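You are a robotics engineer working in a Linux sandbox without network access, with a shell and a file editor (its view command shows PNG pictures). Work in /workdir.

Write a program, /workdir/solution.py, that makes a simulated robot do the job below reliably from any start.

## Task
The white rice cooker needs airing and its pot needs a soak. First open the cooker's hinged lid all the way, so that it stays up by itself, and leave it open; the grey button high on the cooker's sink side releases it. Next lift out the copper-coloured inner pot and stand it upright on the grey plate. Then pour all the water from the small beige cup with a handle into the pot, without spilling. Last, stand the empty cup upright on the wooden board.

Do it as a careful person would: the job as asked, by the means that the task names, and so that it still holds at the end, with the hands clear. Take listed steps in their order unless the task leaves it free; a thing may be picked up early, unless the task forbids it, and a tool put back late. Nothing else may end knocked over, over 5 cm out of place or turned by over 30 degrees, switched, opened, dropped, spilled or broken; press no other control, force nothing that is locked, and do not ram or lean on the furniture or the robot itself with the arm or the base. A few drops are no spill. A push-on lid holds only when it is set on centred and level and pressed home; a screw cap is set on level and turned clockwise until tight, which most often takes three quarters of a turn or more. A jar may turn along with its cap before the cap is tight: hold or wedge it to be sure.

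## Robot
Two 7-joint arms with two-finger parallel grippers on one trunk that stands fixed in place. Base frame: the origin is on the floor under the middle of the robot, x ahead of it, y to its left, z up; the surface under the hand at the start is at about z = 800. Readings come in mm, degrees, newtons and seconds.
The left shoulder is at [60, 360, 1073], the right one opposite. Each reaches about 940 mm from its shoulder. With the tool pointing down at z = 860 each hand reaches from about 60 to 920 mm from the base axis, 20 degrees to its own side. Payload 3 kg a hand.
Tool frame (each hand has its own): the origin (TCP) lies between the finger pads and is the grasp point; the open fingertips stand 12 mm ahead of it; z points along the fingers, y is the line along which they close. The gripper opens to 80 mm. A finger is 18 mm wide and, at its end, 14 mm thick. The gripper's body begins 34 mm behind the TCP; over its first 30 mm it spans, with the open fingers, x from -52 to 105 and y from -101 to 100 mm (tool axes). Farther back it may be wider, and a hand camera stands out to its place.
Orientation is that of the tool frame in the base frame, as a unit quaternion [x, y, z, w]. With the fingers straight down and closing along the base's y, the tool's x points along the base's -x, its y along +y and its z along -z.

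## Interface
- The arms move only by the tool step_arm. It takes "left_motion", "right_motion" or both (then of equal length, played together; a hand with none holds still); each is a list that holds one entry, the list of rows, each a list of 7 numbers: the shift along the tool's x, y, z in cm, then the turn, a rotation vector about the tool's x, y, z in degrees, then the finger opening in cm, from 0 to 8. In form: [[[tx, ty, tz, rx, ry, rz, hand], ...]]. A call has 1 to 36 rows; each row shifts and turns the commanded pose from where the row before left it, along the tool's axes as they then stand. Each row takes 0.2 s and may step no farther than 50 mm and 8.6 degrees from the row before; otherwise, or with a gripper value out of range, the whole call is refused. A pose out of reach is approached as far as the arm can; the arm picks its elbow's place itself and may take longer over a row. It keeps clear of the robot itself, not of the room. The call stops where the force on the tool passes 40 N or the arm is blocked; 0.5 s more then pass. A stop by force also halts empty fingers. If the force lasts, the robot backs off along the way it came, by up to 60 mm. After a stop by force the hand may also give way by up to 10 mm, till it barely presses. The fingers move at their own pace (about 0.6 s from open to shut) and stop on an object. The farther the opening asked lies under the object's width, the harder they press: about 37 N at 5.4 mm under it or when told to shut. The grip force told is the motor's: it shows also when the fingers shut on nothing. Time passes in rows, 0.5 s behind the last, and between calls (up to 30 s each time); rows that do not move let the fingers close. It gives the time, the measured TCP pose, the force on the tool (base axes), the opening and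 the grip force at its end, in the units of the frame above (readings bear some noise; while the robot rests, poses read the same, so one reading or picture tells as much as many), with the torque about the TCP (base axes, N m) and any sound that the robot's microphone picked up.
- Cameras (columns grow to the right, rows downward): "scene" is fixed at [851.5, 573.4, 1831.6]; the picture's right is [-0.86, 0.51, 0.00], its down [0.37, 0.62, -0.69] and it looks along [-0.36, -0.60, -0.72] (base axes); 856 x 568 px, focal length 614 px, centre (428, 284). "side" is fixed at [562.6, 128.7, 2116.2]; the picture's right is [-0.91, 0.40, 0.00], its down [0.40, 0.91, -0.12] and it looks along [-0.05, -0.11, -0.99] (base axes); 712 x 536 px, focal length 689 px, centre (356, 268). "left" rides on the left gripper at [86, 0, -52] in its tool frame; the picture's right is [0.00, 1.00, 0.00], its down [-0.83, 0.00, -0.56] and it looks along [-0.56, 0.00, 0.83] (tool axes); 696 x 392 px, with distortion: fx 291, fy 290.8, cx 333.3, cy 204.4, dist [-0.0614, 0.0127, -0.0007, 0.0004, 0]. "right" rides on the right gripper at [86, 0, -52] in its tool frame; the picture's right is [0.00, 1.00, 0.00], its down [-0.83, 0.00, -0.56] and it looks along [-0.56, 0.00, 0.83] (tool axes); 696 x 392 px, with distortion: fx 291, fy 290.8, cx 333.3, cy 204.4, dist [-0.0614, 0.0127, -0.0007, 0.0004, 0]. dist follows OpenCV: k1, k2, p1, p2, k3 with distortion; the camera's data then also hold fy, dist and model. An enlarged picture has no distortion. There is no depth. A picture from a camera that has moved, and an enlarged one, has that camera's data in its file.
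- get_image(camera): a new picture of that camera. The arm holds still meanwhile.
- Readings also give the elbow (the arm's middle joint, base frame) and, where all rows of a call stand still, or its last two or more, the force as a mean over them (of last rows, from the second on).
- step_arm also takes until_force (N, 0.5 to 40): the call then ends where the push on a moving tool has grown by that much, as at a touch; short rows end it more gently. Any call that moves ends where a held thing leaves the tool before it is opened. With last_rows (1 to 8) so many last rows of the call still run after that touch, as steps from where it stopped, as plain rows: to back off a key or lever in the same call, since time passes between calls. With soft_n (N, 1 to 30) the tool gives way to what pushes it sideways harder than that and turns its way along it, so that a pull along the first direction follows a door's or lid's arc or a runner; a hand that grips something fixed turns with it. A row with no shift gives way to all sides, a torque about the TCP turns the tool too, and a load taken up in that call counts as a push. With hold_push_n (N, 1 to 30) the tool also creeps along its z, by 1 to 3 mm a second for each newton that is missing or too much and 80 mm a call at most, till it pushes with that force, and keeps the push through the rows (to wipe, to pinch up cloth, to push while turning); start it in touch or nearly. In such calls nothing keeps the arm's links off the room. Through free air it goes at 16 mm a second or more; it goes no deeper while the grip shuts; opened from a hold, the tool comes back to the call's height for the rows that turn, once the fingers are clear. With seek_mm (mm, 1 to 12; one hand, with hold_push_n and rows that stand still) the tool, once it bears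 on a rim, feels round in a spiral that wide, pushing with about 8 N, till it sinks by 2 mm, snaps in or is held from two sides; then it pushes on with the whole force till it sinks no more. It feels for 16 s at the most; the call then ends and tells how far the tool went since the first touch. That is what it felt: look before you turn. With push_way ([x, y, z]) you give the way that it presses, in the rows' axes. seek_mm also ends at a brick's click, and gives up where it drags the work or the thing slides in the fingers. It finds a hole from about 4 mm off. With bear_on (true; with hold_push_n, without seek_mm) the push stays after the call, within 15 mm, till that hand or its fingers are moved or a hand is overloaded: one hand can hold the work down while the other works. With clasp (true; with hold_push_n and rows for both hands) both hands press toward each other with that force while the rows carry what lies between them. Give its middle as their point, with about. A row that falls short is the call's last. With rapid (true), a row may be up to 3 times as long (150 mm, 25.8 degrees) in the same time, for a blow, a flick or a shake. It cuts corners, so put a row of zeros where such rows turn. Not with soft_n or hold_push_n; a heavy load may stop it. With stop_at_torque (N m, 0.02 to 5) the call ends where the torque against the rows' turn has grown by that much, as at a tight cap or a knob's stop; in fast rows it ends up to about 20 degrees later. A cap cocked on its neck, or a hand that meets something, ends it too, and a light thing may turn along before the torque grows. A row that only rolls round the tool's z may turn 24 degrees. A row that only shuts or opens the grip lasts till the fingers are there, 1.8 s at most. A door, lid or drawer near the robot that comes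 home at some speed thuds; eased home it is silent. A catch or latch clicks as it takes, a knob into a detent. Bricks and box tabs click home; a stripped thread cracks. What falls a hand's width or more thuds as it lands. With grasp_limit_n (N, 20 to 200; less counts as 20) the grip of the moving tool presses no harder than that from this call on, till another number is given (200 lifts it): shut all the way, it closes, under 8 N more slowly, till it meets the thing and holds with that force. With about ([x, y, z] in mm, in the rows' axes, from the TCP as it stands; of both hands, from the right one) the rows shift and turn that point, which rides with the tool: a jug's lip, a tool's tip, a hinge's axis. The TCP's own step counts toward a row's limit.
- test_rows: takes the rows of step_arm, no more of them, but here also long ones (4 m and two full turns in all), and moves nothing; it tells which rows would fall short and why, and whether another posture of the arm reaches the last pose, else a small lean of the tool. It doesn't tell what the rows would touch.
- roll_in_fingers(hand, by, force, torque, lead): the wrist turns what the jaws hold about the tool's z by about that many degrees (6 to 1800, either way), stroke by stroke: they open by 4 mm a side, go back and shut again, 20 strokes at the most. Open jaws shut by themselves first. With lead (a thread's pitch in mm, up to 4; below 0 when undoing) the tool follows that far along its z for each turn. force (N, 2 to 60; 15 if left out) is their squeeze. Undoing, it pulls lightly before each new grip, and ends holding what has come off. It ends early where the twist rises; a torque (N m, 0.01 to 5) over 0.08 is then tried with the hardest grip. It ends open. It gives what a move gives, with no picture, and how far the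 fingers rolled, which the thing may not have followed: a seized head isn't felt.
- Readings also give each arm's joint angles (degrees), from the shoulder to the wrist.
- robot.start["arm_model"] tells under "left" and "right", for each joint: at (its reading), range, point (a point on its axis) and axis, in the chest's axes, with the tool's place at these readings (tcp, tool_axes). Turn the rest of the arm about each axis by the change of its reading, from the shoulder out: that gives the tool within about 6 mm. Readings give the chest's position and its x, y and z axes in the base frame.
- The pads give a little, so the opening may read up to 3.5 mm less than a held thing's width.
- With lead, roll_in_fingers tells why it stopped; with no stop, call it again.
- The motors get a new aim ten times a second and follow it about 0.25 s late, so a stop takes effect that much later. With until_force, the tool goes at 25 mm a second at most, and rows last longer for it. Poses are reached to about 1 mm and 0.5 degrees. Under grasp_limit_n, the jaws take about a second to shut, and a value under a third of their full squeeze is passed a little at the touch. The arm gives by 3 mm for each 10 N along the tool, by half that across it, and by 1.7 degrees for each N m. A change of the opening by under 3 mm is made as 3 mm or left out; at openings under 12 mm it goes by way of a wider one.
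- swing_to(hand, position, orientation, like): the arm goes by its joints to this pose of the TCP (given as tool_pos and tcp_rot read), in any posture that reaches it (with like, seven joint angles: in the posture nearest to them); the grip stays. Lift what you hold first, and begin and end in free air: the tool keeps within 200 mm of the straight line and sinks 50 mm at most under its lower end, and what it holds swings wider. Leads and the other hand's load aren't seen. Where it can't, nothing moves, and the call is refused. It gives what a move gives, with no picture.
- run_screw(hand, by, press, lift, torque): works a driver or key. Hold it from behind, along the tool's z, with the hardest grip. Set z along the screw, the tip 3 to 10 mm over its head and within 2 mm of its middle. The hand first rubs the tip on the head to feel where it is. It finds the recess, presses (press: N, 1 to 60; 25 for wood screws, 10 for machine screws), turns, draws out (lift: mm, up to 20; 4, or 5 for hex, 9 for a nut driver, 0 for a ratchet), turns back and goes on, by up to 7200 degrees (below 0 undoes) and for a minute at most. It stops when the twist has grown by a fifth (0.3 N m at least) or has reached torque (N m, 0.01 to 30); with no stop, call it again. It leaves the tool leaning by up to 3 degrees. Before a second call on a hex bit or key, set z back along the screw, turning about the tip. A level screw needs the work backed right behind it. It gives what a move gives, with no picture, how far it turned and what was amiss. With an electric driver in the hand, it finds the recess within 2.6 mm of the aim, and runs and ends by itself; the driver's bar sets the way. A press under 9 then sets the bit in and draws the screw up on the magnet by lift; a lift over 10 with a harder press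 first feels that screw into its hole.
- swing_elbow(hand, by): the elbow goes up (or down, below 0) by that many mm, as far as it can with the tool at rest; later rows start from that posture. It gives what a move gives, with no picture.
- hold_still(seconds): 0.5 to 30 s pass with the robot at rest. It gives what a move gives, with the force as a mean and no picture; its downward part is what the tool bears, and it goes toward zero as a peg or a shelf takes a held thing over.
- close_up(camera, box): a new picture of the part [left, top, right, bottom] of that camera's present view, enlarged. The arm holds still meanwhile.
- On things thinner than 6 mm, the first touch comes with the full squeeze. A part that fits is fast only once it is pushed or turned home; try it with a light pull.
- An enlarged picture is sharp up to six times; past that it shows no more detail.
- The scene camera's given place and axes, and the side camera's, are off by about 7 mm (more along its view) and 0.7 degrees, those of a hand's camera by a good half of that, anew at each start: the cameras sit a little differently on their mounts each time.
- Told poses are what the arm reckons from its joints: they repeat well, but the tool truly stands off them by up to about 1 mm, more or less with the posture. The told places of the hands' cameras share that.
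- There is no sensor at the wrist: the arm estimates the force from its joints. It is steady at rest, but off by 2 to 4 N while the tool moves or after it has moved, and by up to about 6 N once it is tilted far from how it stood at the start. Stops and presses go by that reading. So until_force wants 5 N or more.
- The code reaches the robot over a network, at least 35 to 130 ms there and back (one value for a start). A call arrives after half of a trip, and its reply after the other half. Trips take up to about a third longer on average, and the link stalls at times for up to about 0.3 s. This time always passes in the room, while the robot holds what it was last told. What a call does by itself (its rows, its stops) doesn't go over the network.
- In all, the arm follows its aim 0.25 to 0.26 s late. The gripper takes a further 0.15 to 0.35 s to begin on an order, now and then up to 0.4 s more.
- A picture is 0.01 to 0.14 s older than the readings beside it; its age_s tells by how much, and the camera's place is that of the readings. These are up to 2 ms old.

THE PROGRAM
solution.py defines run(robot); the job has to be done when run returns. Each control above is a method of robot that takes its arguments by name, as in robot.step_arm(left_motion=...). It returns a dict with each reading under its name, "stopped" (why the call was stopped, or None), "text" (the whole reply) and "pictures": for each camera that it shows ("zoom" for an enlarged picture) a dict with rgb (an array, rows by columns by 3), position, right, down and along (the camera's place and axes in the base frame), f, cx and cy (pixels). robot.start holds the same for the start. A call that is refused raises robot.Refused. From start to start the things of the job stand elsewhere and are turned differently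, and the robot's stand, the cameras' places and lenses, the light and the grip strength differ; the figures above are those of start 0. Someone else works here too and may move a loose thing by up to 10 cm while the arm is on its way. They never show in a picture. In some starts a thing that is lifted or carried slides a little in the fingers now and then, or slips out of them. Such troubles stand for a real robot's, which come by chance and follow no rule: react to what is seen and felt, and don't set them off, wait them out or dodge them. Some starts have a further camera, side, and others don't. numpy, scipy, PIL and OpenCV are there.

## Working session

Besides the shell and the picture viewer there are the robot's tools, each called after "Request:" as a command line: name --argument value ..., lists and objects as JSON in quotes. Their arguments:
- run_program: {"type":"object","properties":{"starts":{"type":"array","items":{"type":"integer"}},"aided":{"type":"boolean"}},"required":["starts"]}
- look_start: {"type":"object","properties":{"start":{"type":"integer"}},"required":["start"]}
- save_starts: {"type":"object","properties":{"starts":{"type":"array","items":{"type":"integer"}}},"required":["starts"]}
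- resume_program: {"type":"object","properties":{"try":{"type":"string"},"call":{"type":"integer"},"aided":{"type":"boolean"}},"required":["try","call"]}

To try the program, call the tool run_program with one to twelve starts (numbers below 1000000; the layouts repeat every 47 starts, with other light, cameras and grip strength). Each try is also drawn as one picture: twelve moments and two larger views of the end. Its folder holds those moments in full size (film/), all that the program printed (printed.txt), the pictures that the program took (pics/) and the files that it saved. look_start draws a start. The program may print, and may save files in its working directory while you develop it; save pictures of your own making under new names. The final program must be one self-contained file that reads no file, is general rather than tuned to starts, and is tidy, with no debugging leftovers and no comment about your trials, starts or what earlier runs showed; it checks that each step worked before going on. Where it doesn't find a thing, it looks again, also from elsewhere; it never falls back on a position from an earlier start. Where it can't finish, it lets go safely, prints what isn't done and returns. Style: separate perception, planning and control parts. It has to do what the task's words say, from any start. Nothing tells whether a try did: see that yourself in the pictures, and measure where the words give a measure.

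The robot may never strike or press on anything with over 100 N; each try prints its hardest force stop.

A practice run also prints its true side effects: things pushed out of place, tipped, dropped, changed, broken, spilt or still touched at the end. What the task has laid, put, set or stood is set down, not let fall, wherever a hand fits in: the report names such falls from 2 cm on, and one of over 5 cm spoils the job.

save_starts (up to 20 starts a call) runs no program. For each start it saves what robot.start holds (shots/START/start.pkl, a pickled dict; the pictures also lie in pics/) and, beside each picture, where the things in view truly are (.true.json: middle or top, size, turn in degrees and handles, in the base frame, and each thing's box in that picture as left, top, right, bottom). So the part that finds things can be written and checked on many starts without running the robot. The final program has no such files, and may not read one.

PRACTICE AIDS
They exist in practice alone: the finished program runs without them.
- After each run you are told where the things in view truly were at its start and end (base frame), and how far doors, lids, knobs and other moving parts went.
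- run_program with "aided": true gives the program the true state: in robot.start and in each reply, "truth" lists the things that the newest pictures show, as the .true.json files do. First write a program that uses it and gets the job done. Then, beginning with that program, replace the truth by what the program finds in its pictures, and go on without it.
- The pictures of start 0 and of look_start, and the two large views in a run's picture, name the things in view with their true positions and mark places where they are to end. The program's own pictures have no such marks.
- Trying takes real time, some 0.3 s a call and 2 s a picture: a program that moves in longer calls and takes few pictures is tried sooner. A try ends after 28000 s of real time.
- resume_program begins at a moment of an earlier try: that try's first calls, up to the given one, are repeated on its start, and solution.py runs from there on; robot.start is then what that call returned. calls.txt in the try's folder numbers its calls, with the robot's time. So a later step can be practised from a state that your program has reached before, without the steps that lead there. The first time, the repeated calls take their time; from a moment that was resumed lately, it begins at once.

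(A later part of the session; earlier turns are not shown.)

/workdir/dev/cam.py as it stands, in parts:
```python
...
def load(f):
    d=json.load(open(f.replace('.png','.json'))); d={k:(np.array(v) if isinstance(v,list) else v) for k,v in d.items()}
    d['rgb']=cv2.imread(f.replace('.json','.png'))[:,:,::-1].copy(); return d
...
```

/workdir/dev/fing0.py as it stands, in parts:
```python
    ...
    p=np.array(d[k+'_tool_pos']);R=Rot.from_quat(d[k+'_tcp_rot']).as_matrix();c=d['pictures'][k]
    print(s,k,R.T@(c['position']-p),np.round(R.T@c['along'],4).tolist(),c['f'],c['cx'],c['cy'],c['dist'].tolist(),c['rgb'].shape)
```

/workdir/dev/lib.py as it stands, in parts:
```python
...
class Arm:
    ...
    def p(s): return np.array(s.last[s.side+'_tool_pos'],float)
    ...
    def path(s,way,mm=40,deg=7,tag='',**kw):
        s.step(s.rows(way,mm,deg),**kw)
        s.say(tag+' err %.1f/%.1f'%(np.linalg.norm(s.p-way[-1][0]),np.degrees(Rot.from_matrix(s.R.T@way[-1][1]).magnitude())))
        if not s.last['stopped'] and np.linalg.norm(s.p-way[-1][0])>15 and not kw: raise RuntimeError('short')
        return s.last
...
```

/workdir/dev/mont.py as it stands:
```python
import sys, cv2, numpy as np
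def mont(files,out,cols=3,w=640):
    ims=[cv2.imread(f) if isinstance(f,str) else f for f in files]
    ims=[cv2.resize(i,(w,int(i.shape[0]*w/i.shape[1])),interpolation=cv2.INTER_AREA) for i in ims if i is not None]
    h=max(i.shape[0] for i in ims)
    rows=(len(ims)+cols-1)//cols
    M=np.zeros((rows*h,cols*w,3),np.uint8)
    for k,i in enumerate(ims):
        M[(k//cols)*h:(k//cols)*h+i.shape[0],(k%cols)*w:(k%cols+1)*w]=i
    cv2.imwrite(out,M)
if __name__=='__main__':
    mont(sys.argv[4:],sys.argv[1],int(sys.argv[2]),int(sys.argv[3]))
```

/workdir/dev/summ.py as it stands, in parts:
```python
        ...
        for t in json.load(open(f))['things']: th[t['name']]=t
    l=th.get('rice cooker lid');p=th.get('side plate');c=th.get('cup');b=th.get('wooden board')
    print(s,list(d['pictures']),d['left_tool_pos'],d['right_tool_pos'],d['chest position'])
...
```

```bash
mkdir -p /workdir/src; cd /workdir; cat > src/a_head.py <<'EOF'
"""Open the rice cooker, stand its pot on the plate, pour the cup into it, stand the cup on the board.

Lengths are in mm and angles in degrees, in the base frame unless said otherwise.
A pose is a pair (position, rotation matrix).
"""
from collections import namedtuple

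import cv2
import numpy as np
from scipy.optimize import least_squares
from scipy.spatial.transform import Rotation

# ======================================================================================
# Sizes of the things and of the hand
# ======================================================================================
COUNTER_Z = 800.0
LID_Z = 1003.0                  # height of the shut lid's widest outline
LID_HALF = (119.0, 142.0)       # half its width and half its length
BUTTON_Z, BUTTON_OUT = 963.0, 149.5
BUTTON_HALF = (22.0, 10.0)
DECK_Z = 989.0                  # top of the cooker's body
SEATED_RIM_Z = 986.0            # the pot's rim while the pot is in the cooker
POT_R, POT_MOUTH_R, POT_HEIGHT = 100.5, 88.5, 120.0
STANDING_RIM_Z = 930.0          # the pot's rim while the pot is on the plate
PLATE_R, PLATE_Z = 99.5, 820.0
CUP_R, CUP_MOUTH_R, CUP_FOOT_R, CUP_HEIGHT, HANDLE_R = 35.0, 31.5, 30.0, 68.0, 65.0
BOARD_SIZE, BOARD_Z = (270.0, 115.0), 812.0

FINGERTIP = 12.0
CAMERA_PLACE = np.array([86.3, 0.0, -52.3])                     # in the tool frame
CAMERA_AXES = np.array([[0.0, -0.8269, -0.5624],                # columns: right, down, along
                        [1.0, 0.0, 0.0],
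                        [0.0, -0.5624, 0.8269]])

UP = np.array([0.0, 0.0, 1.0])


class Trouble(Exception):
    """A step did not work."""


# ======================================================================================
# Geometry
# ======================================================================================
def unit(v):
    v = np.asarray(v, float)
    return v / np.linalg.norm(v, axis=-1, keepdims=True)


def heading(angle):
    """The level unit vector (or vectors) at this angle from the base's x."""
    a = np.radians(angle)
    return np.stack([np.cos(a), np.sin(a), np.zeros_like(a)], axis=-1)


def bearing(v):
    return np.degrees(np.arctan2(v[..., 1], v[..., 0]))


def wrap(angle):
    return (angle + 180.0) % 360.0 - 180.0


def at_height(p, z):
    return np.array([p[0], p[1], z], float)


def level_distance(a, b):
    return float(np.hypot(a[0] - b[0], a[1] - b[1]))


def turn(axis, angle):
    return Rotation.from_rotvec(unit(axis) * np.radians(angle)).as_matrix()


def angle_between(a, b):
    return float(np.degrees(np.arctan2(np.linalg.norm(np.cross(a, b)), np.dot(a, b))))


def swing(a, b):
    """The smallest rotation that takes direction a to direction b."""
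    angle = angle_between(a, b)
    return turn(np.cross(a, b), angle) if angle > 1e-4 else np.eye(3)


def frame(z, x_towards):
    z = unit(z)
    x = unit(x_towards - z * np.dot(x_towards, z))
    return np.column_stack([x, np.cross(z, x), z])


EOF
cat > src/b_see.py <<'EOF'
# ======================================================================================
# Perception
# ======================================================================================
Outline = namedtuple("Outline", "points tangents")
Cooker = namedtuple("Cooker", "centre front")        # front: bearing of the button's side
Pot = namedtuple("Pot", "rim axis")
Cup = namedtuple("Cup", "rim handle")                # handle: its bearing
Board = namedtuple("Board", "centre yaw")


def circle(centre, radius, count=72, axis=UP):
    around = np.arange(count) * 360.0 / count
    tilt = swing(UP, axis)
    return Outline(centre + radius * heading(around) @ tilt.T, heading(around + 90) @ tilt.T)


def segments(ends, count=8):
    steps = np.linspace(0.12, 0.88, count)[:, None]
    ends = np.asarray(ends, float)
    return Outline(np.vstack([a + steps * (b - a) for a, b in ends]),
                   np.repeat(unit(ends[:, 1] - ends[:, 0]), count, axis=0))


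def joined(*outlines):
    return Outline(*(np.vstack(part) for part in zip(*outlines)))


class View:
    """A picture, as brightness, yellowness and redness, with its camera's corrected place."""

    def __init__(self, picture, lens=None):
        told = np.column_stack([picture["right"], picture["down"], picture["along"]])
        self.place = np.asarray(picture["position"], float)
        self.axes = told
        if lens:
            self.place = self.place + told @ lens.shift
            self.axes = told @ lens.turn
        self.focal = np.array([picture["f"], picture.get("fy", picture["f"])], float)
        self.middle = np.array([picture["cx"], picture["cy"]], float)
        self.distortion = np.asarray(picture.get("dist", np.zeros(5)), float)
        rgb = cv2.GaussianBlur(np.asarray(picture["rgb"], np.float32), (0, 0), 0.8)
        red, green, blue = np.log(rgb + 12).transpose(2, 0, 1)
        self.colour = np.dstack([(red + green + blue) / 3, (red + green) / 2 - blue, red - green])
        self.size = np.array(rgb.shape[1::-1])
        self.cast = lens.cast if lens else self._cast()
        self.colour -= self.cast

    def _cast(self):
        """The colour that white things have in this picture."""
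        pixels = self.colour.reshape(-1, 3)
        bright = pixels[pixels[:, 0] > np.percentile(pixels[:, 0], 75)]
        cast = np.median(bright, axis=0)
        for spread in (0.2, 0.1, 0.06):
            near = np.abs(bright[:, 1:] - cast[1:]).max(axis=1) < spread
            cast = np.median(bright[near], axis=0) if near.any() else cast
        return cast

    def project(self, points):
        """Pixels of points; NaN for those that lie behind the camera or far to its side."""
        local = (points - self.place) @ self.axes
        depth = np.where(local[..., 2] > 0.5 * np.hypot(local[..., 0], local[..., 1]), local[..., 2], np.nan)
        x, y = local[..., 0] / depth, local[..., 1] / depth
        k1, k2, p1, p2, k3 = self.distortion
        r2 = x * x + y * y
        radial = 1 + r2 * (k1 + r2 * (k2 + r2 * k3))
        bent = np.stack([x * radial + 2 * p1 * x * y + p2 * (r2 + 2 * x * x),
                         y * radial + 2 * p2 * x * y + p1 * (r2 + 2 * y * y)], axis=-1)
        return bent * self.focal + self.middle

    def sample(self, pixels):
        """Colours at pixels; NaN outside the picture."""
        flat = np.nan_to_num(pixels, nan=-9.0).astype(np.float32).reshape(-1, 2)
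        grid = np.pad(flat, ((0, -len(flat) % 1024), (0, 0))).reshape(-1, 1024, 2)
        colours = cv2.remap(self.colour, grid, None, cv2.INTER_LINEAR, borderValue=(np.nan,) * 3)
        return colours.reshape(-1, 3)[:len(flat)].reshape(*pixels.shape[:-1], 3)

    def colours(self, points):
        return self.sample(self.project(points))

    def normals(self, outline):
        """Pixels of an outline and its normals there; outward for a circle seen from above."""
        pixels = self.project(outline.points)
        along = unit(self.project(outline.points + 0.5 * outline.tangents) - pixels)
        return pixels, np.stack([-along[..., 1], along[..., 0]], axis=-1)

    def contrast(self, pixels, normals, sign=0):
        """Colour step across edges; with a sign, only brightness that rises (or falls) outward."""
        step = np.nan_to_num(self.sample(pixels + 1.2 * normals) - self.sample(pixels - 1.2 * normals))
        if np.any(sign):
            return np.maximum(sign * step[..., 0], 0)
        return np.sqrt((step ** 2) @ np.array([1.0, 2.0, 2.0], np.float32))


def level_grid(centre, reach, step):
    """Points (rows along x, columns along y) on the level of centre."""
    reach_x, reach_y = np.broadcast_to(reach, 2)
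    x, y = np.meshgrid(np.arange(-reach_x, reach_x + 0.1, step), np.arange(-reach_y, reach_y + 0.1, step),
                       indexing="ij")
    return centre + np.stack([x, y, np.zeros_like(x)], axis=-1)


def edge_scores(view, outline, shifts, full, sign=0):
    """For each shift of the outline, the share of it that lies on edges with a contrast of full."""
    shifts = shifts.reshape(-1, 1, 3)
    scores = [np.minimum(view.contrast(*view.normals(Outline(outline.points + part, outline.tangents)), sign),
                         full).mean(axis=1) / full
              for part in np.array_split(shifts, 1 + len(shifts) // 2000)]
    return np.concatenate(scores)


def best_shift(view, outline, shifts, full, sign=0):
    scores = edge_scores(view, outline, shifts, full, sign)
    return shifts.reshape(-1, 3)[np.argmax(scores)], float(scores.max())


def fit_outline(view, shape, guess, spread, reaches, full, sign=0):
    """Fit shape(parameters) to the picture's edges, looking ever less far (pixels) beside it.

    Gives the parameters and the share of the outline that then lies on an edge.
    """
    guess = np.asarray(guess, float)
    found = guess
    for reach in reaches:
        pixels, normals = view.normals(shape(found))
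        offsets = np.arange(-reach, reach + 0.01, 0.25)[:, None, None]
        profile = view.contrast(pixels + offsets * normals, normals, sign)
        peak, strength = profile.argmax(axis=0), profile.max(axis=0)
        seen = (strength > 0.3 * full) & (peak > 0) & (peak < len(offsets) - 1)
        if seen.sum() < 8:
            return found, 0.0
        edge = (pixels + offsets[peak, 0] * normals)[seen]
        weight = np.minimum(strength[seen] / full, 1.0)

        def misfit(values):
            gap = np.nan_to_num(((view.project(shape(values).points[seen]) - edge) * normals[seen]).sum(axis=1))
            scale = max(0.5, reach / 4)
            softened = np.sign(gap) * scale * np.sqrt(np.log1p((gap / scale) ** 2))
            return np.concatenate([weight * softened, (values - guess) / spread])

        found = least_squares(misfit, found, x_scale=spread, max_nfev=25).x
    gap = ((view.project(shape(found).points[seen]) - edge) * normals[seen]).sum(axis=1)
    return found, float(weight[np.abs(gap) < 1.0].sum() / len(pixels))


class Lens:
    """What is learnt about a hand's camera: how it sits on its mount, and its colour cast."""

    def __init__(self, cast):
        self.cast, self.shift, self.turn = cast, np.zeros(3), np.eye(3)


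FINGER_EDGES = np.array([            # of one finger, in the tool frame, y counted from its pad's face
    [[8.75, 10.6, 12.6], [8.75, 11.0, -3.3]],
    [[8.75, 10.2, -3.6], [-8.75, 9.4, -3.8]],
    [[-8.75, 9.4, -3.8], [-8.75, 1.2, -3.2]],
    [[8.75, 0.0, 12.3], [8.75, 10.6, 12.6]],
    [[8.75, 16.1, 12.4], [8.75, 15.9, -3.5]],
    [[8.75, 15.9, -3.5], [10.0, 27.6, -22.1]],
    [[-8.75, 9.4, -3.8], [-10.0, 16.5, -15.0]]])


def calibrate(view, opening):
    """The mount error of a hand's camera, from where its picture shows the fingers."""
    finger = FINGER_EDGES + [0, opening / 2, 0]
    ends = (np.vstack([finger, finger * [1, -1, 1]]) - CAMERA_PLACE) @ CAMERA_AXES

    def shape(error):
        seen_from_lens = (ends - error[:3]) @ Rotation.from_rotvec(np.radians(error[3:])).as_matrix()
        return segments(view.place + seen_from_lens @ view.axes.T)

    steps = np.arange(-9, 9.1, 0.75)
    shifts = np.stack(np.meshgrid(steps, steps, np.arange(-13, 13.1, 1.3)), axis=-1) @ view.axes.T
    shift, _ = best_shift(view, shape(np.zeros(6)), shifts, 0.5)
    error, share = fit_outline(view, shape, [*(-shift @ view.axes), 0, 0, 0], [4, 4, 4, 0.1, 0.1, 0.1], (3, 2), 0.2)
    return error, share


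EOF
cat > dev/t_cal.py <<'EOF'
import sys,pickle,time
exec(open('src/a_head.py').read()+open('src/b_see.py').read())
sys.path.insert(0,'dev'); import mont
np.set_printoptions(precision=2,suppress=True)
E=[];ims=[]
for s in range(20):
  d=pickle.load(open(f'shots/{s}/start.pkl','rb'))
  for k in('left','right'):
    v=View(d['pictures'][k]); t=time.time()
    e,sh=calibrate(v,d[k+'_gripper_width']); E.append(e)
    print(s,k,e,round(sh,2),v.cast,round(time.time()-t,1))
    finger = FINGER_EDGES + [0, 40, 0]
    ends = (np.vstack([finger, finger * [1, -1, 1]]) - CAMERA_PLACE) @ CAMERA_AXES
    P=segments(v.place+((ends - e[:3]) @ Rotation.from_rotvec(np.radians(e[3:])).as_matrix())@v.axes.T).points
    im=cv2.resize(d['pictures'][k]['rgb'][:,:,::-1],None,fx=2,fy=2,interpolation=cv2.INTER_CUBIC)
    for u in v.project(P): cv2.circle(im,tuple(np.round((u*2+.5)*16).astype(int)),24,(0,0,255),-1,cv2.LINE_AA,4)
    ims.append(im[520:,140:1240])
E=np.array(E);print(E.mean(0),E.std(0))
mont.mont(ims[:12],'out/m.png',2,1000)
EOF
python3 dev/t_cal.py
```

```text
0 left [ 2.4   0.58 -4.16  0.01  0.   -0.01] 0.65 [5.3  0.08 0.07] 0.4
0 right [ 0.69 -0.15 -0.59 -0.    0.   -0.01] 0.46 [5.44 0.04 0.02] 0.5
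1 left [1.02 0.02 0.14 0.01 0.03 0.04] 0.64 [5.   0.06 0.03] 0.4
1 right [ 6.32 -3.36  0.63 -0.   -0.03 -0.08] 0.61 [ 5.24 -0.01 -0.02] 0.4
2 left [ 2.37  2.02 -6.96 -0.   -0.03 -0.08] 0.43 [ 5.08 -0.03 -0.04] 0.4
2 right [ 1.1  -6.07 -6.19 -0.    0.01  0.01] 0.62 [ 5.13 -0.   -0.01] 0.4
3 left [ 0.65 -9.3  -6.54  0.   -0.04 -0.08] 0.61 [ 5.3  -0.04 -0.06] 0.3
3 right [ 0.59 -2.74 -5.97 -0.01  0.01  0.01] 0.62 [ 5.21 -0.03 -0.03] 0.5
4 left [ 0.64 -4.57  0.68  0.   -0.06 -0.13] 0.62 [5.2  0.01 0.01] 0.4
4 right [-4.3  -5.4   7.05  0.    0.01  0.04] 0.61 [5.35 0.   0.01] 0.4
5 left [-0.28  1.05 -3.83 -0.    0.01  0.  ] 0.53 [ 5.16 -0.03 -0.02] 0.4
5 right [-2.39 -4.1   4.07 -0.   -0.03 -0.07] 0.59 [ 5.13 -0.05 -0.04] 0.4
6 left [ 4.2  -1.61  1.32  0.01 -0.01 -0.06] 0.64 [5.33 0.05 0.05] 0.3
6 right [-2.26 -2.67 -5.52 -0.01 -0.01 -0.01] 0.52 [5.4  0.06 0.04] 0.3
7 left [ 1.43 -5.73  0.18  0.   -0.03 -0.06] 0.54 [5.14 0.07 0.04] 0.3
7 right [ 1.85 -6.06 -8.76 -0.    0.01 -0.  ] 0.64 [ 5.21  0.02 -0.02] 0.4
8 left [-4.38 -3.13 -1.49  0.   -0.02 -0.06] 0.58 [ 5.25  0.02 -0.01] 0.4
8 right [-6.72 -2.91 -2.66  0.   -0.01 -0.05] 0.6 [5.26 0.09 0.06] 0.4
9 left [  1.77  -4.77 -10.75  -0.    -0.03  -0.07] 0.61 [5.08 0.11 0.04] 0.4
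9 right [ 3.3  -2.22 -2.03 -0.   -0.03 -0.05] 0.57 [5.1  0.11 0.04] 0.4
10 left [ 0.98  0.61  4.56  0.01  0.   -0.02] 0.55 [5.18 0.04 0.  ] 0.3
10 right [ 3.63  2.05 -9.44 -0.01  0.01 -0.  ] 0.58 [5.24 0.04 0.01] 0.3
11 left [-2.99 -0.91 -4.76  0.    0.02  0.04] 0.63 [ 5.21 -0.01 -0.04] 0.3
11 right [ 2.1   0.77 -8.45  0.   -0.05 -0.1 ] 0.51 [5.15 0.06 0.03] 0.3
12 left [ 1.41 -4.2   2.06 -0.   -0.02 -0.02] 0.65 [5.22 0.05 0.02] 0.3
12 right [ 1.65 -2.66 -2.63 -0.01 -0.03 -0.06] 0.5 [5.16 0.09 0.05] 0.3
13 left [-1.43  1.31 -1.69  0.01 -0.02 -0.05] 0.53 [5.25 0.06 0.02] 0.3
13 right [ 0.63 -3.22  9.42  0.    0.   -0.01] 0.46 [5.22 0.09 0.02] 0.3
14 left [ 0.99  1.69  1.52  0.   -0.   -0.05] 0.52 [ 5.2  -0.08 -0.07] 0.3
14 right [-3.71 -3.95 -9.42 -0.   -0.02 -0.05] 0.55 [ 5.17 -0.01 -0.01] 0.4
15 left [-3.31 -1.63  1.2   0.   -0.01 -0.  ] 0.58 [5.18 0.05 0.02] 0.3
15 right [ 1.39  0.01 -3.74 -0.01 -0.03 -0.05] 0.48 [5.03 0.07 0.02] 0.3
16 left [ 2.28 -3.9  -4.34  0.   -0.02 -0.04] 0.51 [5.16 0.05 0.02] 0.3
16 right [-2.93 -1.73  0.58 -0.   -0.03 -0.08] 0.45 [5.32 0.06 0.01] 0.3
17 left [ 0.4  -3.    2.61  0.01  0.04  0.1 ] 0.54 [ 5.24  0.   -0.01] 0.4
17 right [ 0.08  1.14 -5.4   0.   -0.    0.  ] 0.5 [5.1  0.04 0.04] 0.3
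18 left [ 0.61  2.54 -1.8   0.01 -0.01 -0.02] 0.47 [ 5.41 -0.02 -0.01] 0.3
18 right [3.27 1.65 3.05 0.01 0.01 0.01] 0.62 [5.4  0.   0.01] 0.3
19 left [-5.45 -0.49  1.68  0.   -0.02 -0.07] 0.56 [ 5.32 -0.01 -0.03] 0.3
19 right [-0.83 -1.69 -7.91 -0.   -0.01 -0.04] 0.45 [5.25 0.02 0.01] 0.3
[ 0.17 -1.92 -2.11  0.   -0.01 -0.03] [2.75 2.73 4.67 0.01 0.02 0.04]
```

View /workdir/out/m.png

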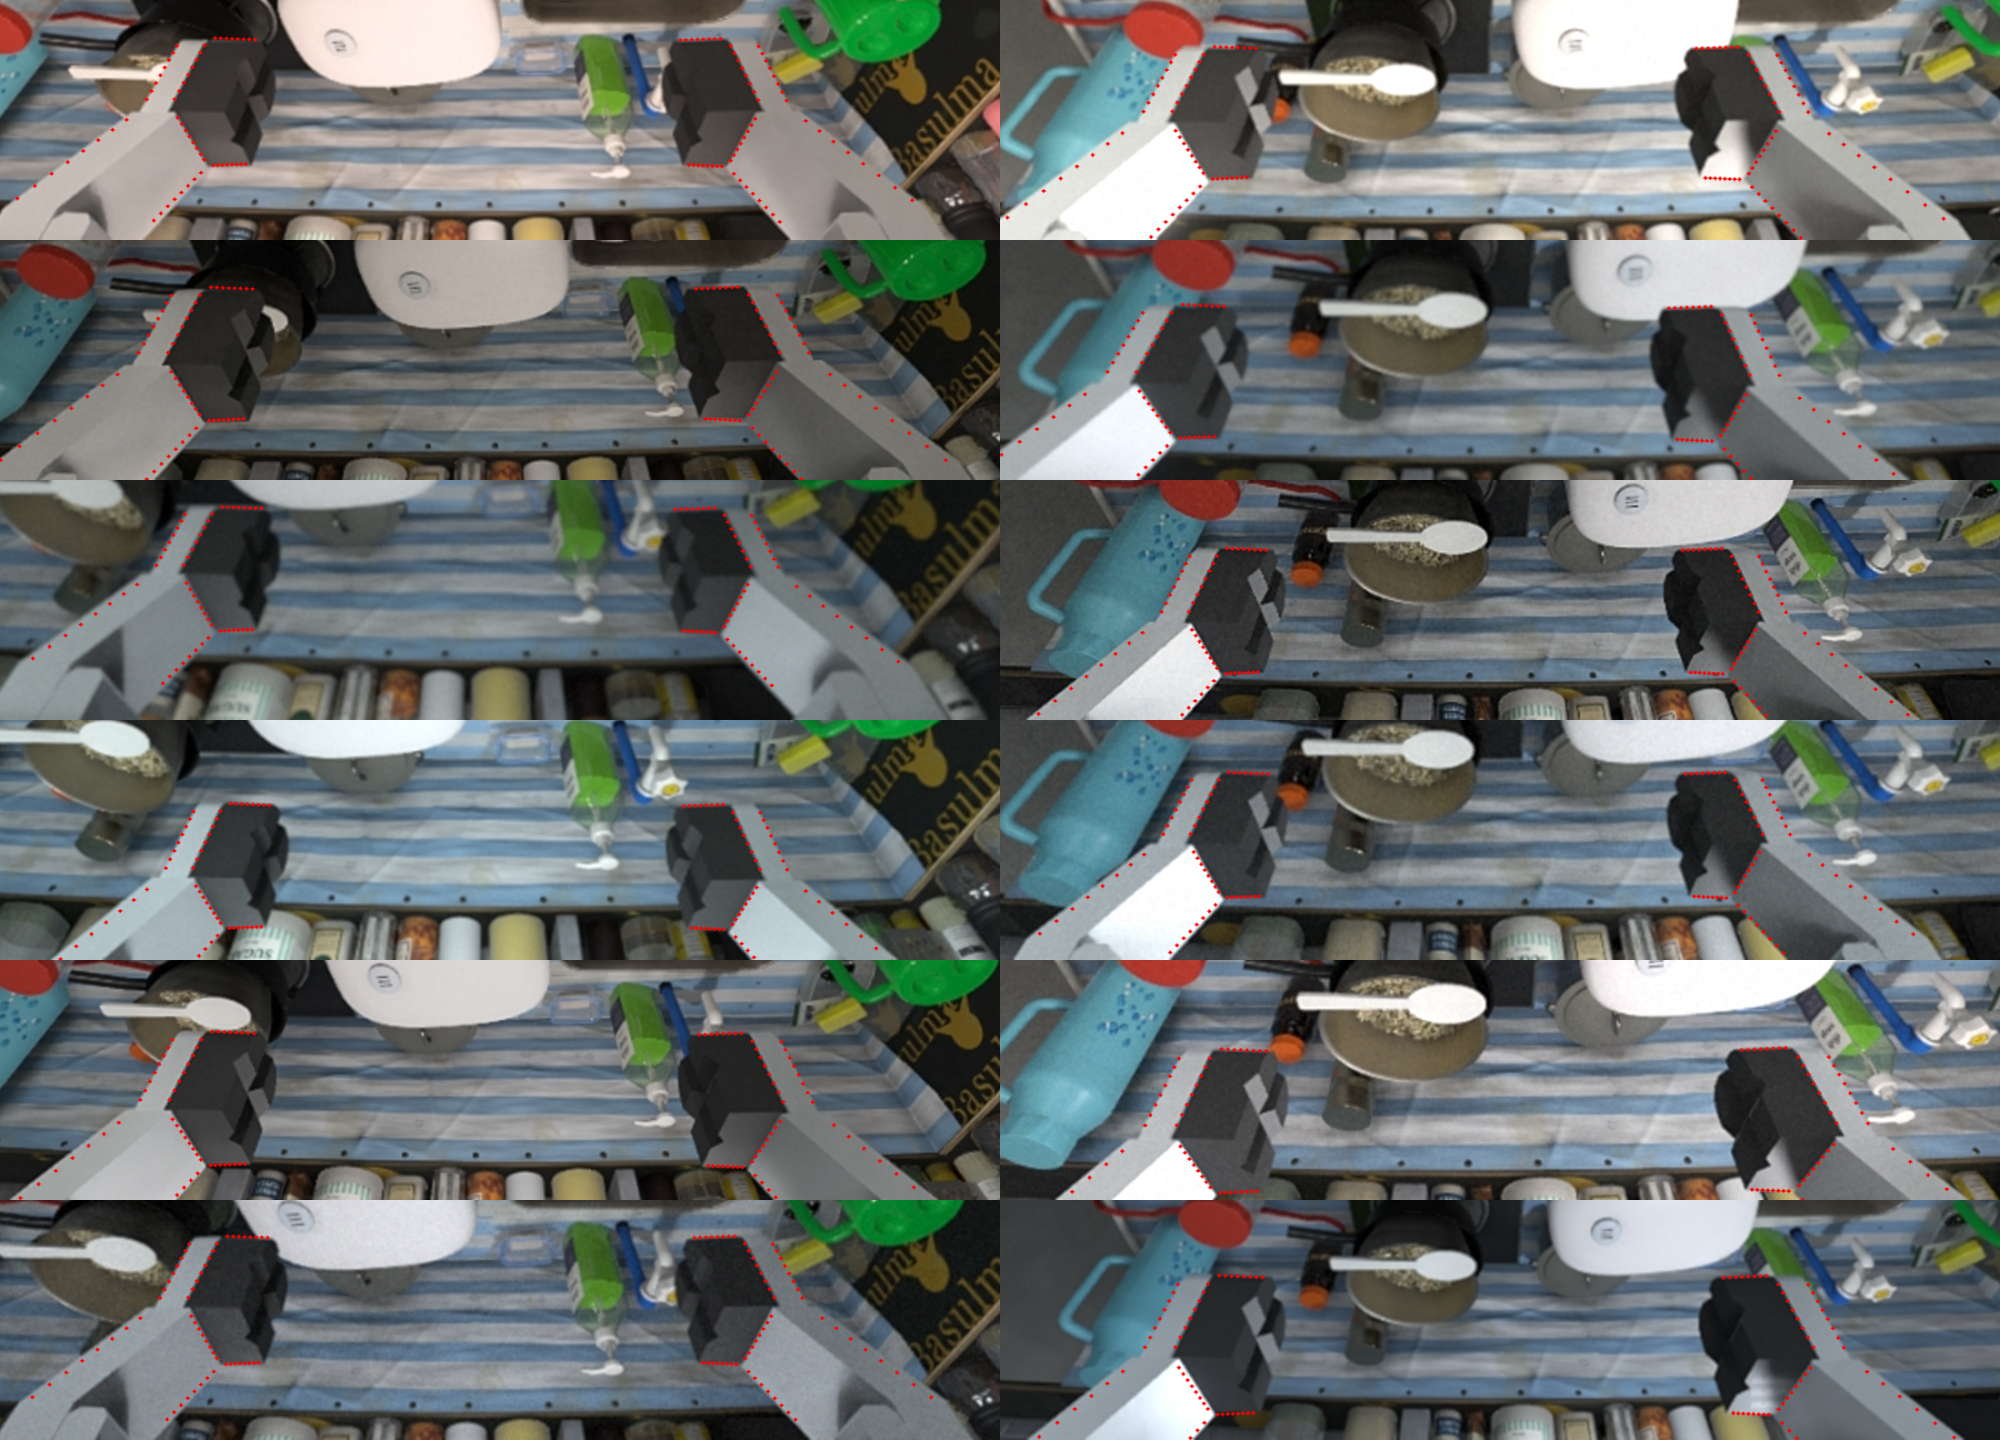

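```bash
cd /workdir; cat > dev/t_cal2.py <<'EOF'
import sys,pickle,time
exec(open('src/a_head.py').read()+open('src/b_see.py').read())
np.set_printoptions(precision=2,suppress=True)
V=[]
for s in range(20):
  d=pickle.load(open(f'shots/{s}/start.pkl','rb'))
  for k in('left','right'): V.append((View(d['pictures'][k]),d[k+'_gripper_width']))
def shp(v,w,F,e):
    finger=F+[0,w/2,0]; ends=(np.vstack([finger,finger*[1,-1,1]])-CAMERA_PLACE)@CAMERA_AXES
    return segments(v.place+((ends-e[:3])@Rotation.from_rotvec(np.radians(e[3:])).as_matrix())@v.axes.T)
E=np.array([calibrate(v,w)[0] for v,w in V]); F=FINGER_EDGES.copy()
for it in range(5):
    obs=[]
    for (v,w),e in zip(V,E):
        px,n=v.normals(shp(v,w,F,e)); off=np.arange(-2.5,2.51,.1)[:,None,None]
        pr=v.contrast(px+off*n,n); pk=pr.argmax(0); ok=(pr.max(0)>.1)&(pk>0)&(pk<len(off)-1)
        obs.append((px+off[pk,0]*n,n,ok))
    F0=F.copy()
    def un(x):
        F=F0.copy(); F[:,:,1:]+=x[:28].reshape(7,2,2); return F,x[28:].reshape(-1,6)
    def res(x):
        F,E=un(x); r=[]
        for (v,w),e,(t,n,ok) in zip(V,E,obs):
            g=np.nan_to_num(((v.project(shp(v,w,F,e).points)-t)*n).sum(1))*ok
            r+=[np.sign(g)*np.sqrt(np.log1p((g/.5)**2))*.5,e/[2.7,2.7,4.7,.3,.3,.3]*.6]
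        return np.concatenate(r+[x[:28]*.05,E.mean(0)*[20,20,20,200,200,200]])
    from scipy.sparse import lil_matrix
    r=least_squares(res,np.r_[np.zeros(28),E.ravel()],max_nfev=6)
    F,E=un(r.x); print(it,r.cost,E.mean(0),E.std(0))
print(np.round(F,2).tolist())
for (v,w),e in list(zip(V,E))[:6]: print(e)
EOF
time python3 dev/t_cal2.py
```

```text
0 214.6705464372899 [ 0.12  0.01  0.   -0.   -0.   -0.01] [2.51 2.46 4.49 0.16 0.15 0.19]
1 265.2966365206329 [ 0.12  0.    0.    0.   -0.   -0.01] [2.51 2.51 4.55 0.16 0.17 0.21]
2 275.4738411429046 [ 0.11  0.    0.    0.    0.   -0.  ] [2.51 2.45 4.52 0.18 0.15 0.22]
3 305.2264678779204 [ 0.12  0.    0.   -0.    0.   -0.  ] [2.51 2.49 4.54 0.13 0.15 0.23]
4 252.25253235778757 [ 0.11  0.    0.   -0.    0.   -0.  ] [2.48 2.49 4.5  0.12 0.14 0.22]
[[[8.75, 8.92, 11.68], [8.75, 9.43, -10.37]], [[8.75, 7.03, -5.44], [-8.75, 7.36, -5.11]], [[-8.75, 10.34, -4.89], [-8.75, 15.55, -5.31]], [[8.75, -12.56, 9.93], [8.75, 15.67, 11.06]], [[8.75, 13.84, 29.0], [8.75, 14.49, -13.24]], [[8.75, 13.78, 2.16], [10.0, 13.57, -4.73]], [[-8.75, 8.75, -7.27], [-10.0, 12.4, -12.66]]]
[ 2.33  2.09 -1.74 -0.12  0.04  0.07]
[ 0.32  1.86  1.38 -0.01  0.24  0.23]
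[0.98 1.95 2.04 0.08 0.14 0.31]
[ 5.89 -1.26  2.58  0.1   0.03 -0.1 ]
[ 1.93  3.43 -4.3  -0.25  0.08 -0.22]
[ 0.64 -3.77 -3.91  0.07  0.18  0.07]
real	1m8.822s
user	1m13.070s
sys	0m2.610s
```

```bash
cd /workdir; python3 - <<'EOF'
s=open('dev/t_cal2.py').read()
s=s.replace("F=F0.copy(); F[:,:,1:]+=x[:28].reshape(7,2,2); return F,x[28:].reshape(-1,6)","T=unit(F0[:,1]-F0[:,0]); D=np.zeros((7,2,3)); D[:,:,1:]=x[:28].reshape(7,2,2); D-=(D*T[:,None]).sum(-1,keepdims=True)*T[:,None]; return F0+D,x[28:].reshape(-1,6)")
s=s.replace("x[:28]*.05","x[:28]*.5").replace("range(5)","range(3)")
open('dev/t_cal2.py','w').write(s)
EOF
time python3 dev/t_cal2.py
```

```text
0 208.08810368498652 [ 0.12 -0.01 -0.    0.   -0.   -0.01] [2.51 2.47 4.51 0.16 0.15 0.2 ]
1 275.6461426754786 [ 0.12 -0.    0.    0.   -0.   -0.01] [2.51 2.49 4.54 0.2  0.15 0.22]
2 280.47137711418276 [ 0.12  0.   -0.    0.   -0.   -0.01] [2.51 2.5  4.55 0.2  0.15 0.23]
[[[8.75, 8.93, 12.56], [8.75, 9.16, -3.35]], [[8.88, 7.49, -4.98], [-8.68, 7.79, -4.68]], [[-8.75, 9.35, -4.36], [-8.75, 1.12, -4.24]], [[8.75, 0.05, 10.53], [8.75, 10.65, 10.7]], [[8.75, 14.05, 12.42], [8.75, 14.27, -3.48]], [[8.77, 15.11, -4.0], [10.01, 26.51, -22.79]], [[-8.75, 7.54, -4.98], [-10.02, 14.27, -16.4]]]
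[ 2.18  1.12 -1.44 -0.69  0.12  0.09]
[0.35 1.91 1.33 0.06 0.2  0.12]
[ 0.91  1.71  2.23 -0.09  0.18  0.32]
[ 5.94 -1.12  2.55  0.16  0.04 -0.09]
[ 1.74  4.05 -4.54  0.1   0.16 -0.24]
[ 0.55 -4.15 -3.78 -0.16  0.22  0.01]
real	0m52.351s
user	0m53.324s
sys	0m2.872s
```

```bash
cd /workdir; python3 - <<'EOF'
import re
s=open('src/b_see.py').read()
a=s.index("    [[8.75, 10.6, 12.6], [8.75, 11.0"); b=s.index("def calibrate")
s=s[:a]+'''    [[8.75, 8.95, 10.6], [8.75, 9.15, -4.5]],
    [[8.75, 7.5, -5.0], [-8.75, 7.8, -4.7]],
    [[-8.75, 7.8, -4.35], [-8.75, 0.5, -4.25]],
    [[8.75, 0.0, 10.55], [8.75, 9.0, 10.7]],
    [[8.75, 14.05, 10.6], [8.75, 14.25, -3.5]],
    [[8.75, 15.1, -4.0], [10.0, 26.5, -22.8]],
    [[-8.75, 7.55, -5.0], [-10.0, 14.3, -16.4]]])


'''+s[b:]
open('src/b_see.py','w').write(s)
EOF
python3 dev/t_cal.py | awk '{print}' | cut -c1-70 | tail -14; ls runs/002_start1/pics/*.png runs/003_start1/pics/*.png runs/004_start1/pics/*.png runs/01[23]_start1/pics/*.png| tr '\n' ' '; python3 dev/mont.py out/m.png 3 640 $(ls runs/002_start1/pics/*.png runs/003_start1/pics/*.png | grep -v 000_ | grep -v scene| head -12)
```

```text
13 right [ 0.6  -0.61 10.11  0.01 -0.01 -0.02] 0.54 [5.22 0.09 0.02] 0
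14 left [ 0.95  3.47  3.6   0.01 -0.01 -0.06] 0.81 [ 5.2  -0.08 -0.07]
14 right [-3.64 -1.94 -7.04 -0.02 -0.04 -0.09] 0.93 [ 5.17 -0.01 -0.01
15 left [-3.23  0.21  3.23 -0.01 -0.02 -0.01] 0.92 [5.18 0.05 0.02] 0.
15 right [ 1.26  1.92 -1.51 -0.   -0.05 -0.13] 0.93 [5.03 0.07 0.02] 0
16 left [ 2.18 -1.83 -2.24  0.01 -0.07 -0.16] 0.86 [5.16 0.05 0.02] 0.
16 right [-2.86  0.25  2.64 -0.    0.02  0.04] 0.65 [5.32 0.06 0.01] 0
17 left [ 0.36 -1.09  4.63  0.01  0.09  0.2 ] 0.83 [ 5.24  0.   -0.01]
17 right [ 0.1   2.9  -3.2   0.   -0.07 -0.18] 0.68 [5.1  0.04 0.04] 0
18 left [ 0.56  4.07  0.42 -0.   -0.07 -0.2 ] 0.9 [ 5.41 -0.02 -0.01] 
18 right [ 3.15  3.34  5.06 -0.04  0.04  0.1 ] 0.87 [5.4  0.   0.01] 0
19 left [-5.25  1.29  3.75 -0.01 -0.03 -0.07] 0.84 [ 5.32 -0.01 -0.03]
19 right [-0.7   0.47 -6.09  0.01 -0.05 -0.1 ] 0.63 [5.25 0.02 0.01] 0
[ 0.13  0.05 -0.02  0.   -0.01 -0.03] [2.66 2.58 4.47 0.01 0.05 0.1 ]
runs/002_start1/pics/000_left.png runs/002_start1/pics/000_right.png runs/002_start1/pics/000_scene.png runs/002_start1/pics/000_side.png runs/002_start1/pics/006_left.png runs/002_start1/pics/007_zoom.png runs/002_start1/pics/008_scene.png runs/002_start1/pics/010_left.png runs/002_start1/pics/011_zoom.png runs/003_start1/pics/012_left.png runs/003_start1/pics/022_left.png runs/003_start1/pics/025_left.png runs/003_start1/pics/026_scene.png runs/004_start1/pics/028_scene.png runs/004_start1/pics/030_left.png runs/004_start1/pics/031_zoom.png runs/004_start1/pics/032_zoom.png runs/004_start1/pics/036_left.png runs/004_start1/pics/037_zoom.png runs/004_start1/pics/038_zoom.png runs/012_start1/pics/029_scene.png runs/012_start1/pics/033_left.png runs/012_start1/pics/041_right.png runs/012_start1/pics/047_left.png runs/012_start1/pics/049_right.png runs/012_start1/pics/050_scene.png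 runs/012_start1/pics/052_zoom.png runs/012_start1/pics/053_left.png runs/012_start1/pics/056_zoom.png runs/012_start1/pics/058_left.png runs/012_start1/pics/059_scene.png runs/013_start1/pics/060_scene.png runs/013_start1/pics/063_zoom.png runs/013_start1/pics/070_left.png runs/013_start1/pics/075_left.png runs/013_start1/pics/079_left.png runs/013_start1/pics/081_left.png runs/013_start1/pics/082_right.png runs/013_start1/pics/090_left.png runs/013_start1/pics/091_scene.png 
```

View /workdir/out/m.png

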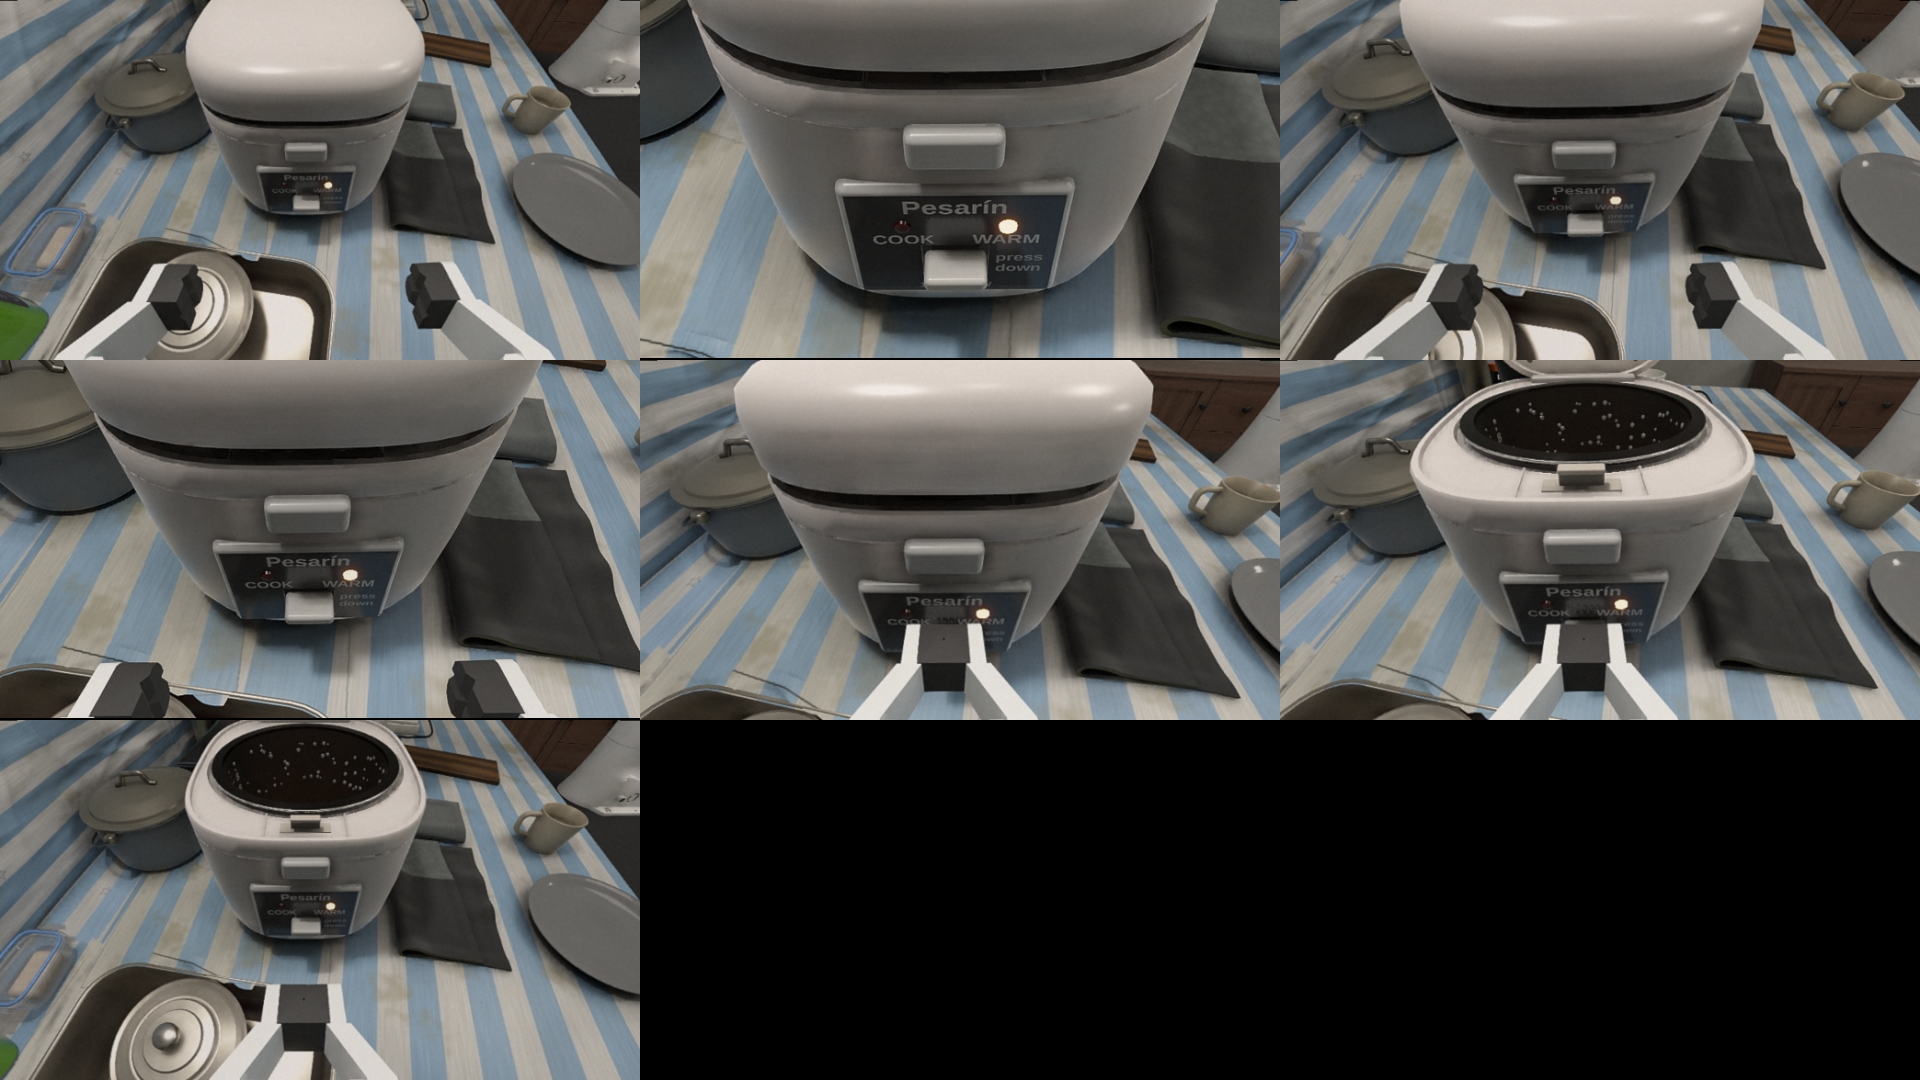

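```bash
cd /workdir; cat > dev/dv.py <<'EOF'
import sys,pickle,time,json,glob,os
exec(open('/workdir/src/a_head.py').read()+open('/workdir/src/b_see.py').read())
sys.path.insert(0,'/workdir/dev'); import mont,cam
np.set_printoptions(precision=2,suppress=True,linewidth=200)
def mklens(pic,w=80):
    v=View(pic); e,sh=calibrate(v,w); L=Lens(v.cast); L.shift=e[:3]; L.turn=Rotation.from_rotvec(np.radians(e[3:])).as_matrix(); return L
def shot(s):
    d=pickle.load(open(f'/workdir/shots/{s}/start.pkl','rb')); th={}
    for f in glob.glob(f'/workdir/shots/{s}/pics/*.true.json'):
        for t in json.load(open(f))['things']: th[t['name']]=t
    return d,th
def draw(pic,v,*outs,k=2):
    im=cv2.resize(np.ascontiguousarray(pic['rgb'][:,:,::-1]),None,fx=k,fy=k,interpolation=cv2.INTER_CUBIC)
    for o,col in zip(outs,[(0,0,255),(0,255,0),(255,0,255),(255,255,0),(0,255,255)]*5):
        for u in v.project(o.points if hasattr(o,'points') else o):
            if np.isfinite(u).all() and np.abs(u).max()<3000: cv2.circle(im,tuple(np.round((u*k+(k-1)/2)*16).astype(int)),22,col,-1,cv2.LINE_AA,4)
    return im
EOF
cat > dev/t1.py <<'EOF'
exec(open('dev/dv.py').read())
d,th=shot(1); L=mklens(d['pictures']['left'])
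c=np.array([767,110.5,0]); u=heading(9); n=heading(99)
ims=[]
for f,dep in (('002_start1/pics/007_zoom',144),('002_start1/pics/011_zoom',144),('003_start1/pics/012_left',144)):
    v=View(cam.load(f'runs/{f}.png'),L); p=cam.load(f'runs/{f}.png')
    a,z=np.meshgrid(np.arange(-80,80,.25),np.arange(1020,820,-.25))
    P=c+a[...,None]*u+dep*n+z[...,None]*UP
    px=v.project(P).astype(np.float32)
    im=cv2.remap(np.ascontiguousarray(p['rgb'][:,:,::-1]),px,None,cv2.INTER_CUBIC)
    for zz in range(830,1020,10): cv2.line(im,(0,(1020-zz)*4),(12,(1020-zz)*4),(0,0,255)); cv2.putText(im,str(zz),(14,(1020-zz)*4+4),0,.4,(0,0,255))
    for aa in range(-70,80,10): cv2.line(im,((aa+80)*4,0),((aa+80)*4,12),(0,0,255)); cv2.putText(im,str(aa),((aa+80)*4-8,26),0,.4,(0,0,255))
    ims.append(im); print(v.place)
mont.mont(ims,'out/m.png',3,640)
ims=[]
for s,k in ((1,'left'),(4,'left'),(2,'right')):
    d,th=shot(s); p=d['pictures'][k]; v=View(p,mklens(p)); c=np.array(th['rice cooker lid']['centre'])*[1,1,0]
    a,b=np.meshgrid(np.arange(-200,200,.625),np.arange(-200,200,.625),indexing='ij')
    px=v.project(c+a[...,None]*u+b[...,None]*n+1003*UP).astype(np.float32)
    im=cv2.remap(np.ascontiguousarray(p['rgb'][:,:,::-1]),px,None,cv2.INTER_CUBIC)
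    cv2.rectangle(im,(int(58*1.6),int(81*1.6)),(int(342*1.6),int(319*1.6)),(0,0,255)); ims.append(im)
mont.mont(ims,'out/m2.png',3,640)
EOF
python3 dev/t1.py
```

```text
[ 716.41  424.73 1145.7 ]
[ 725.42  365.24 1085.6 ]
[ 728.58  344.82 1057.2 ]
```

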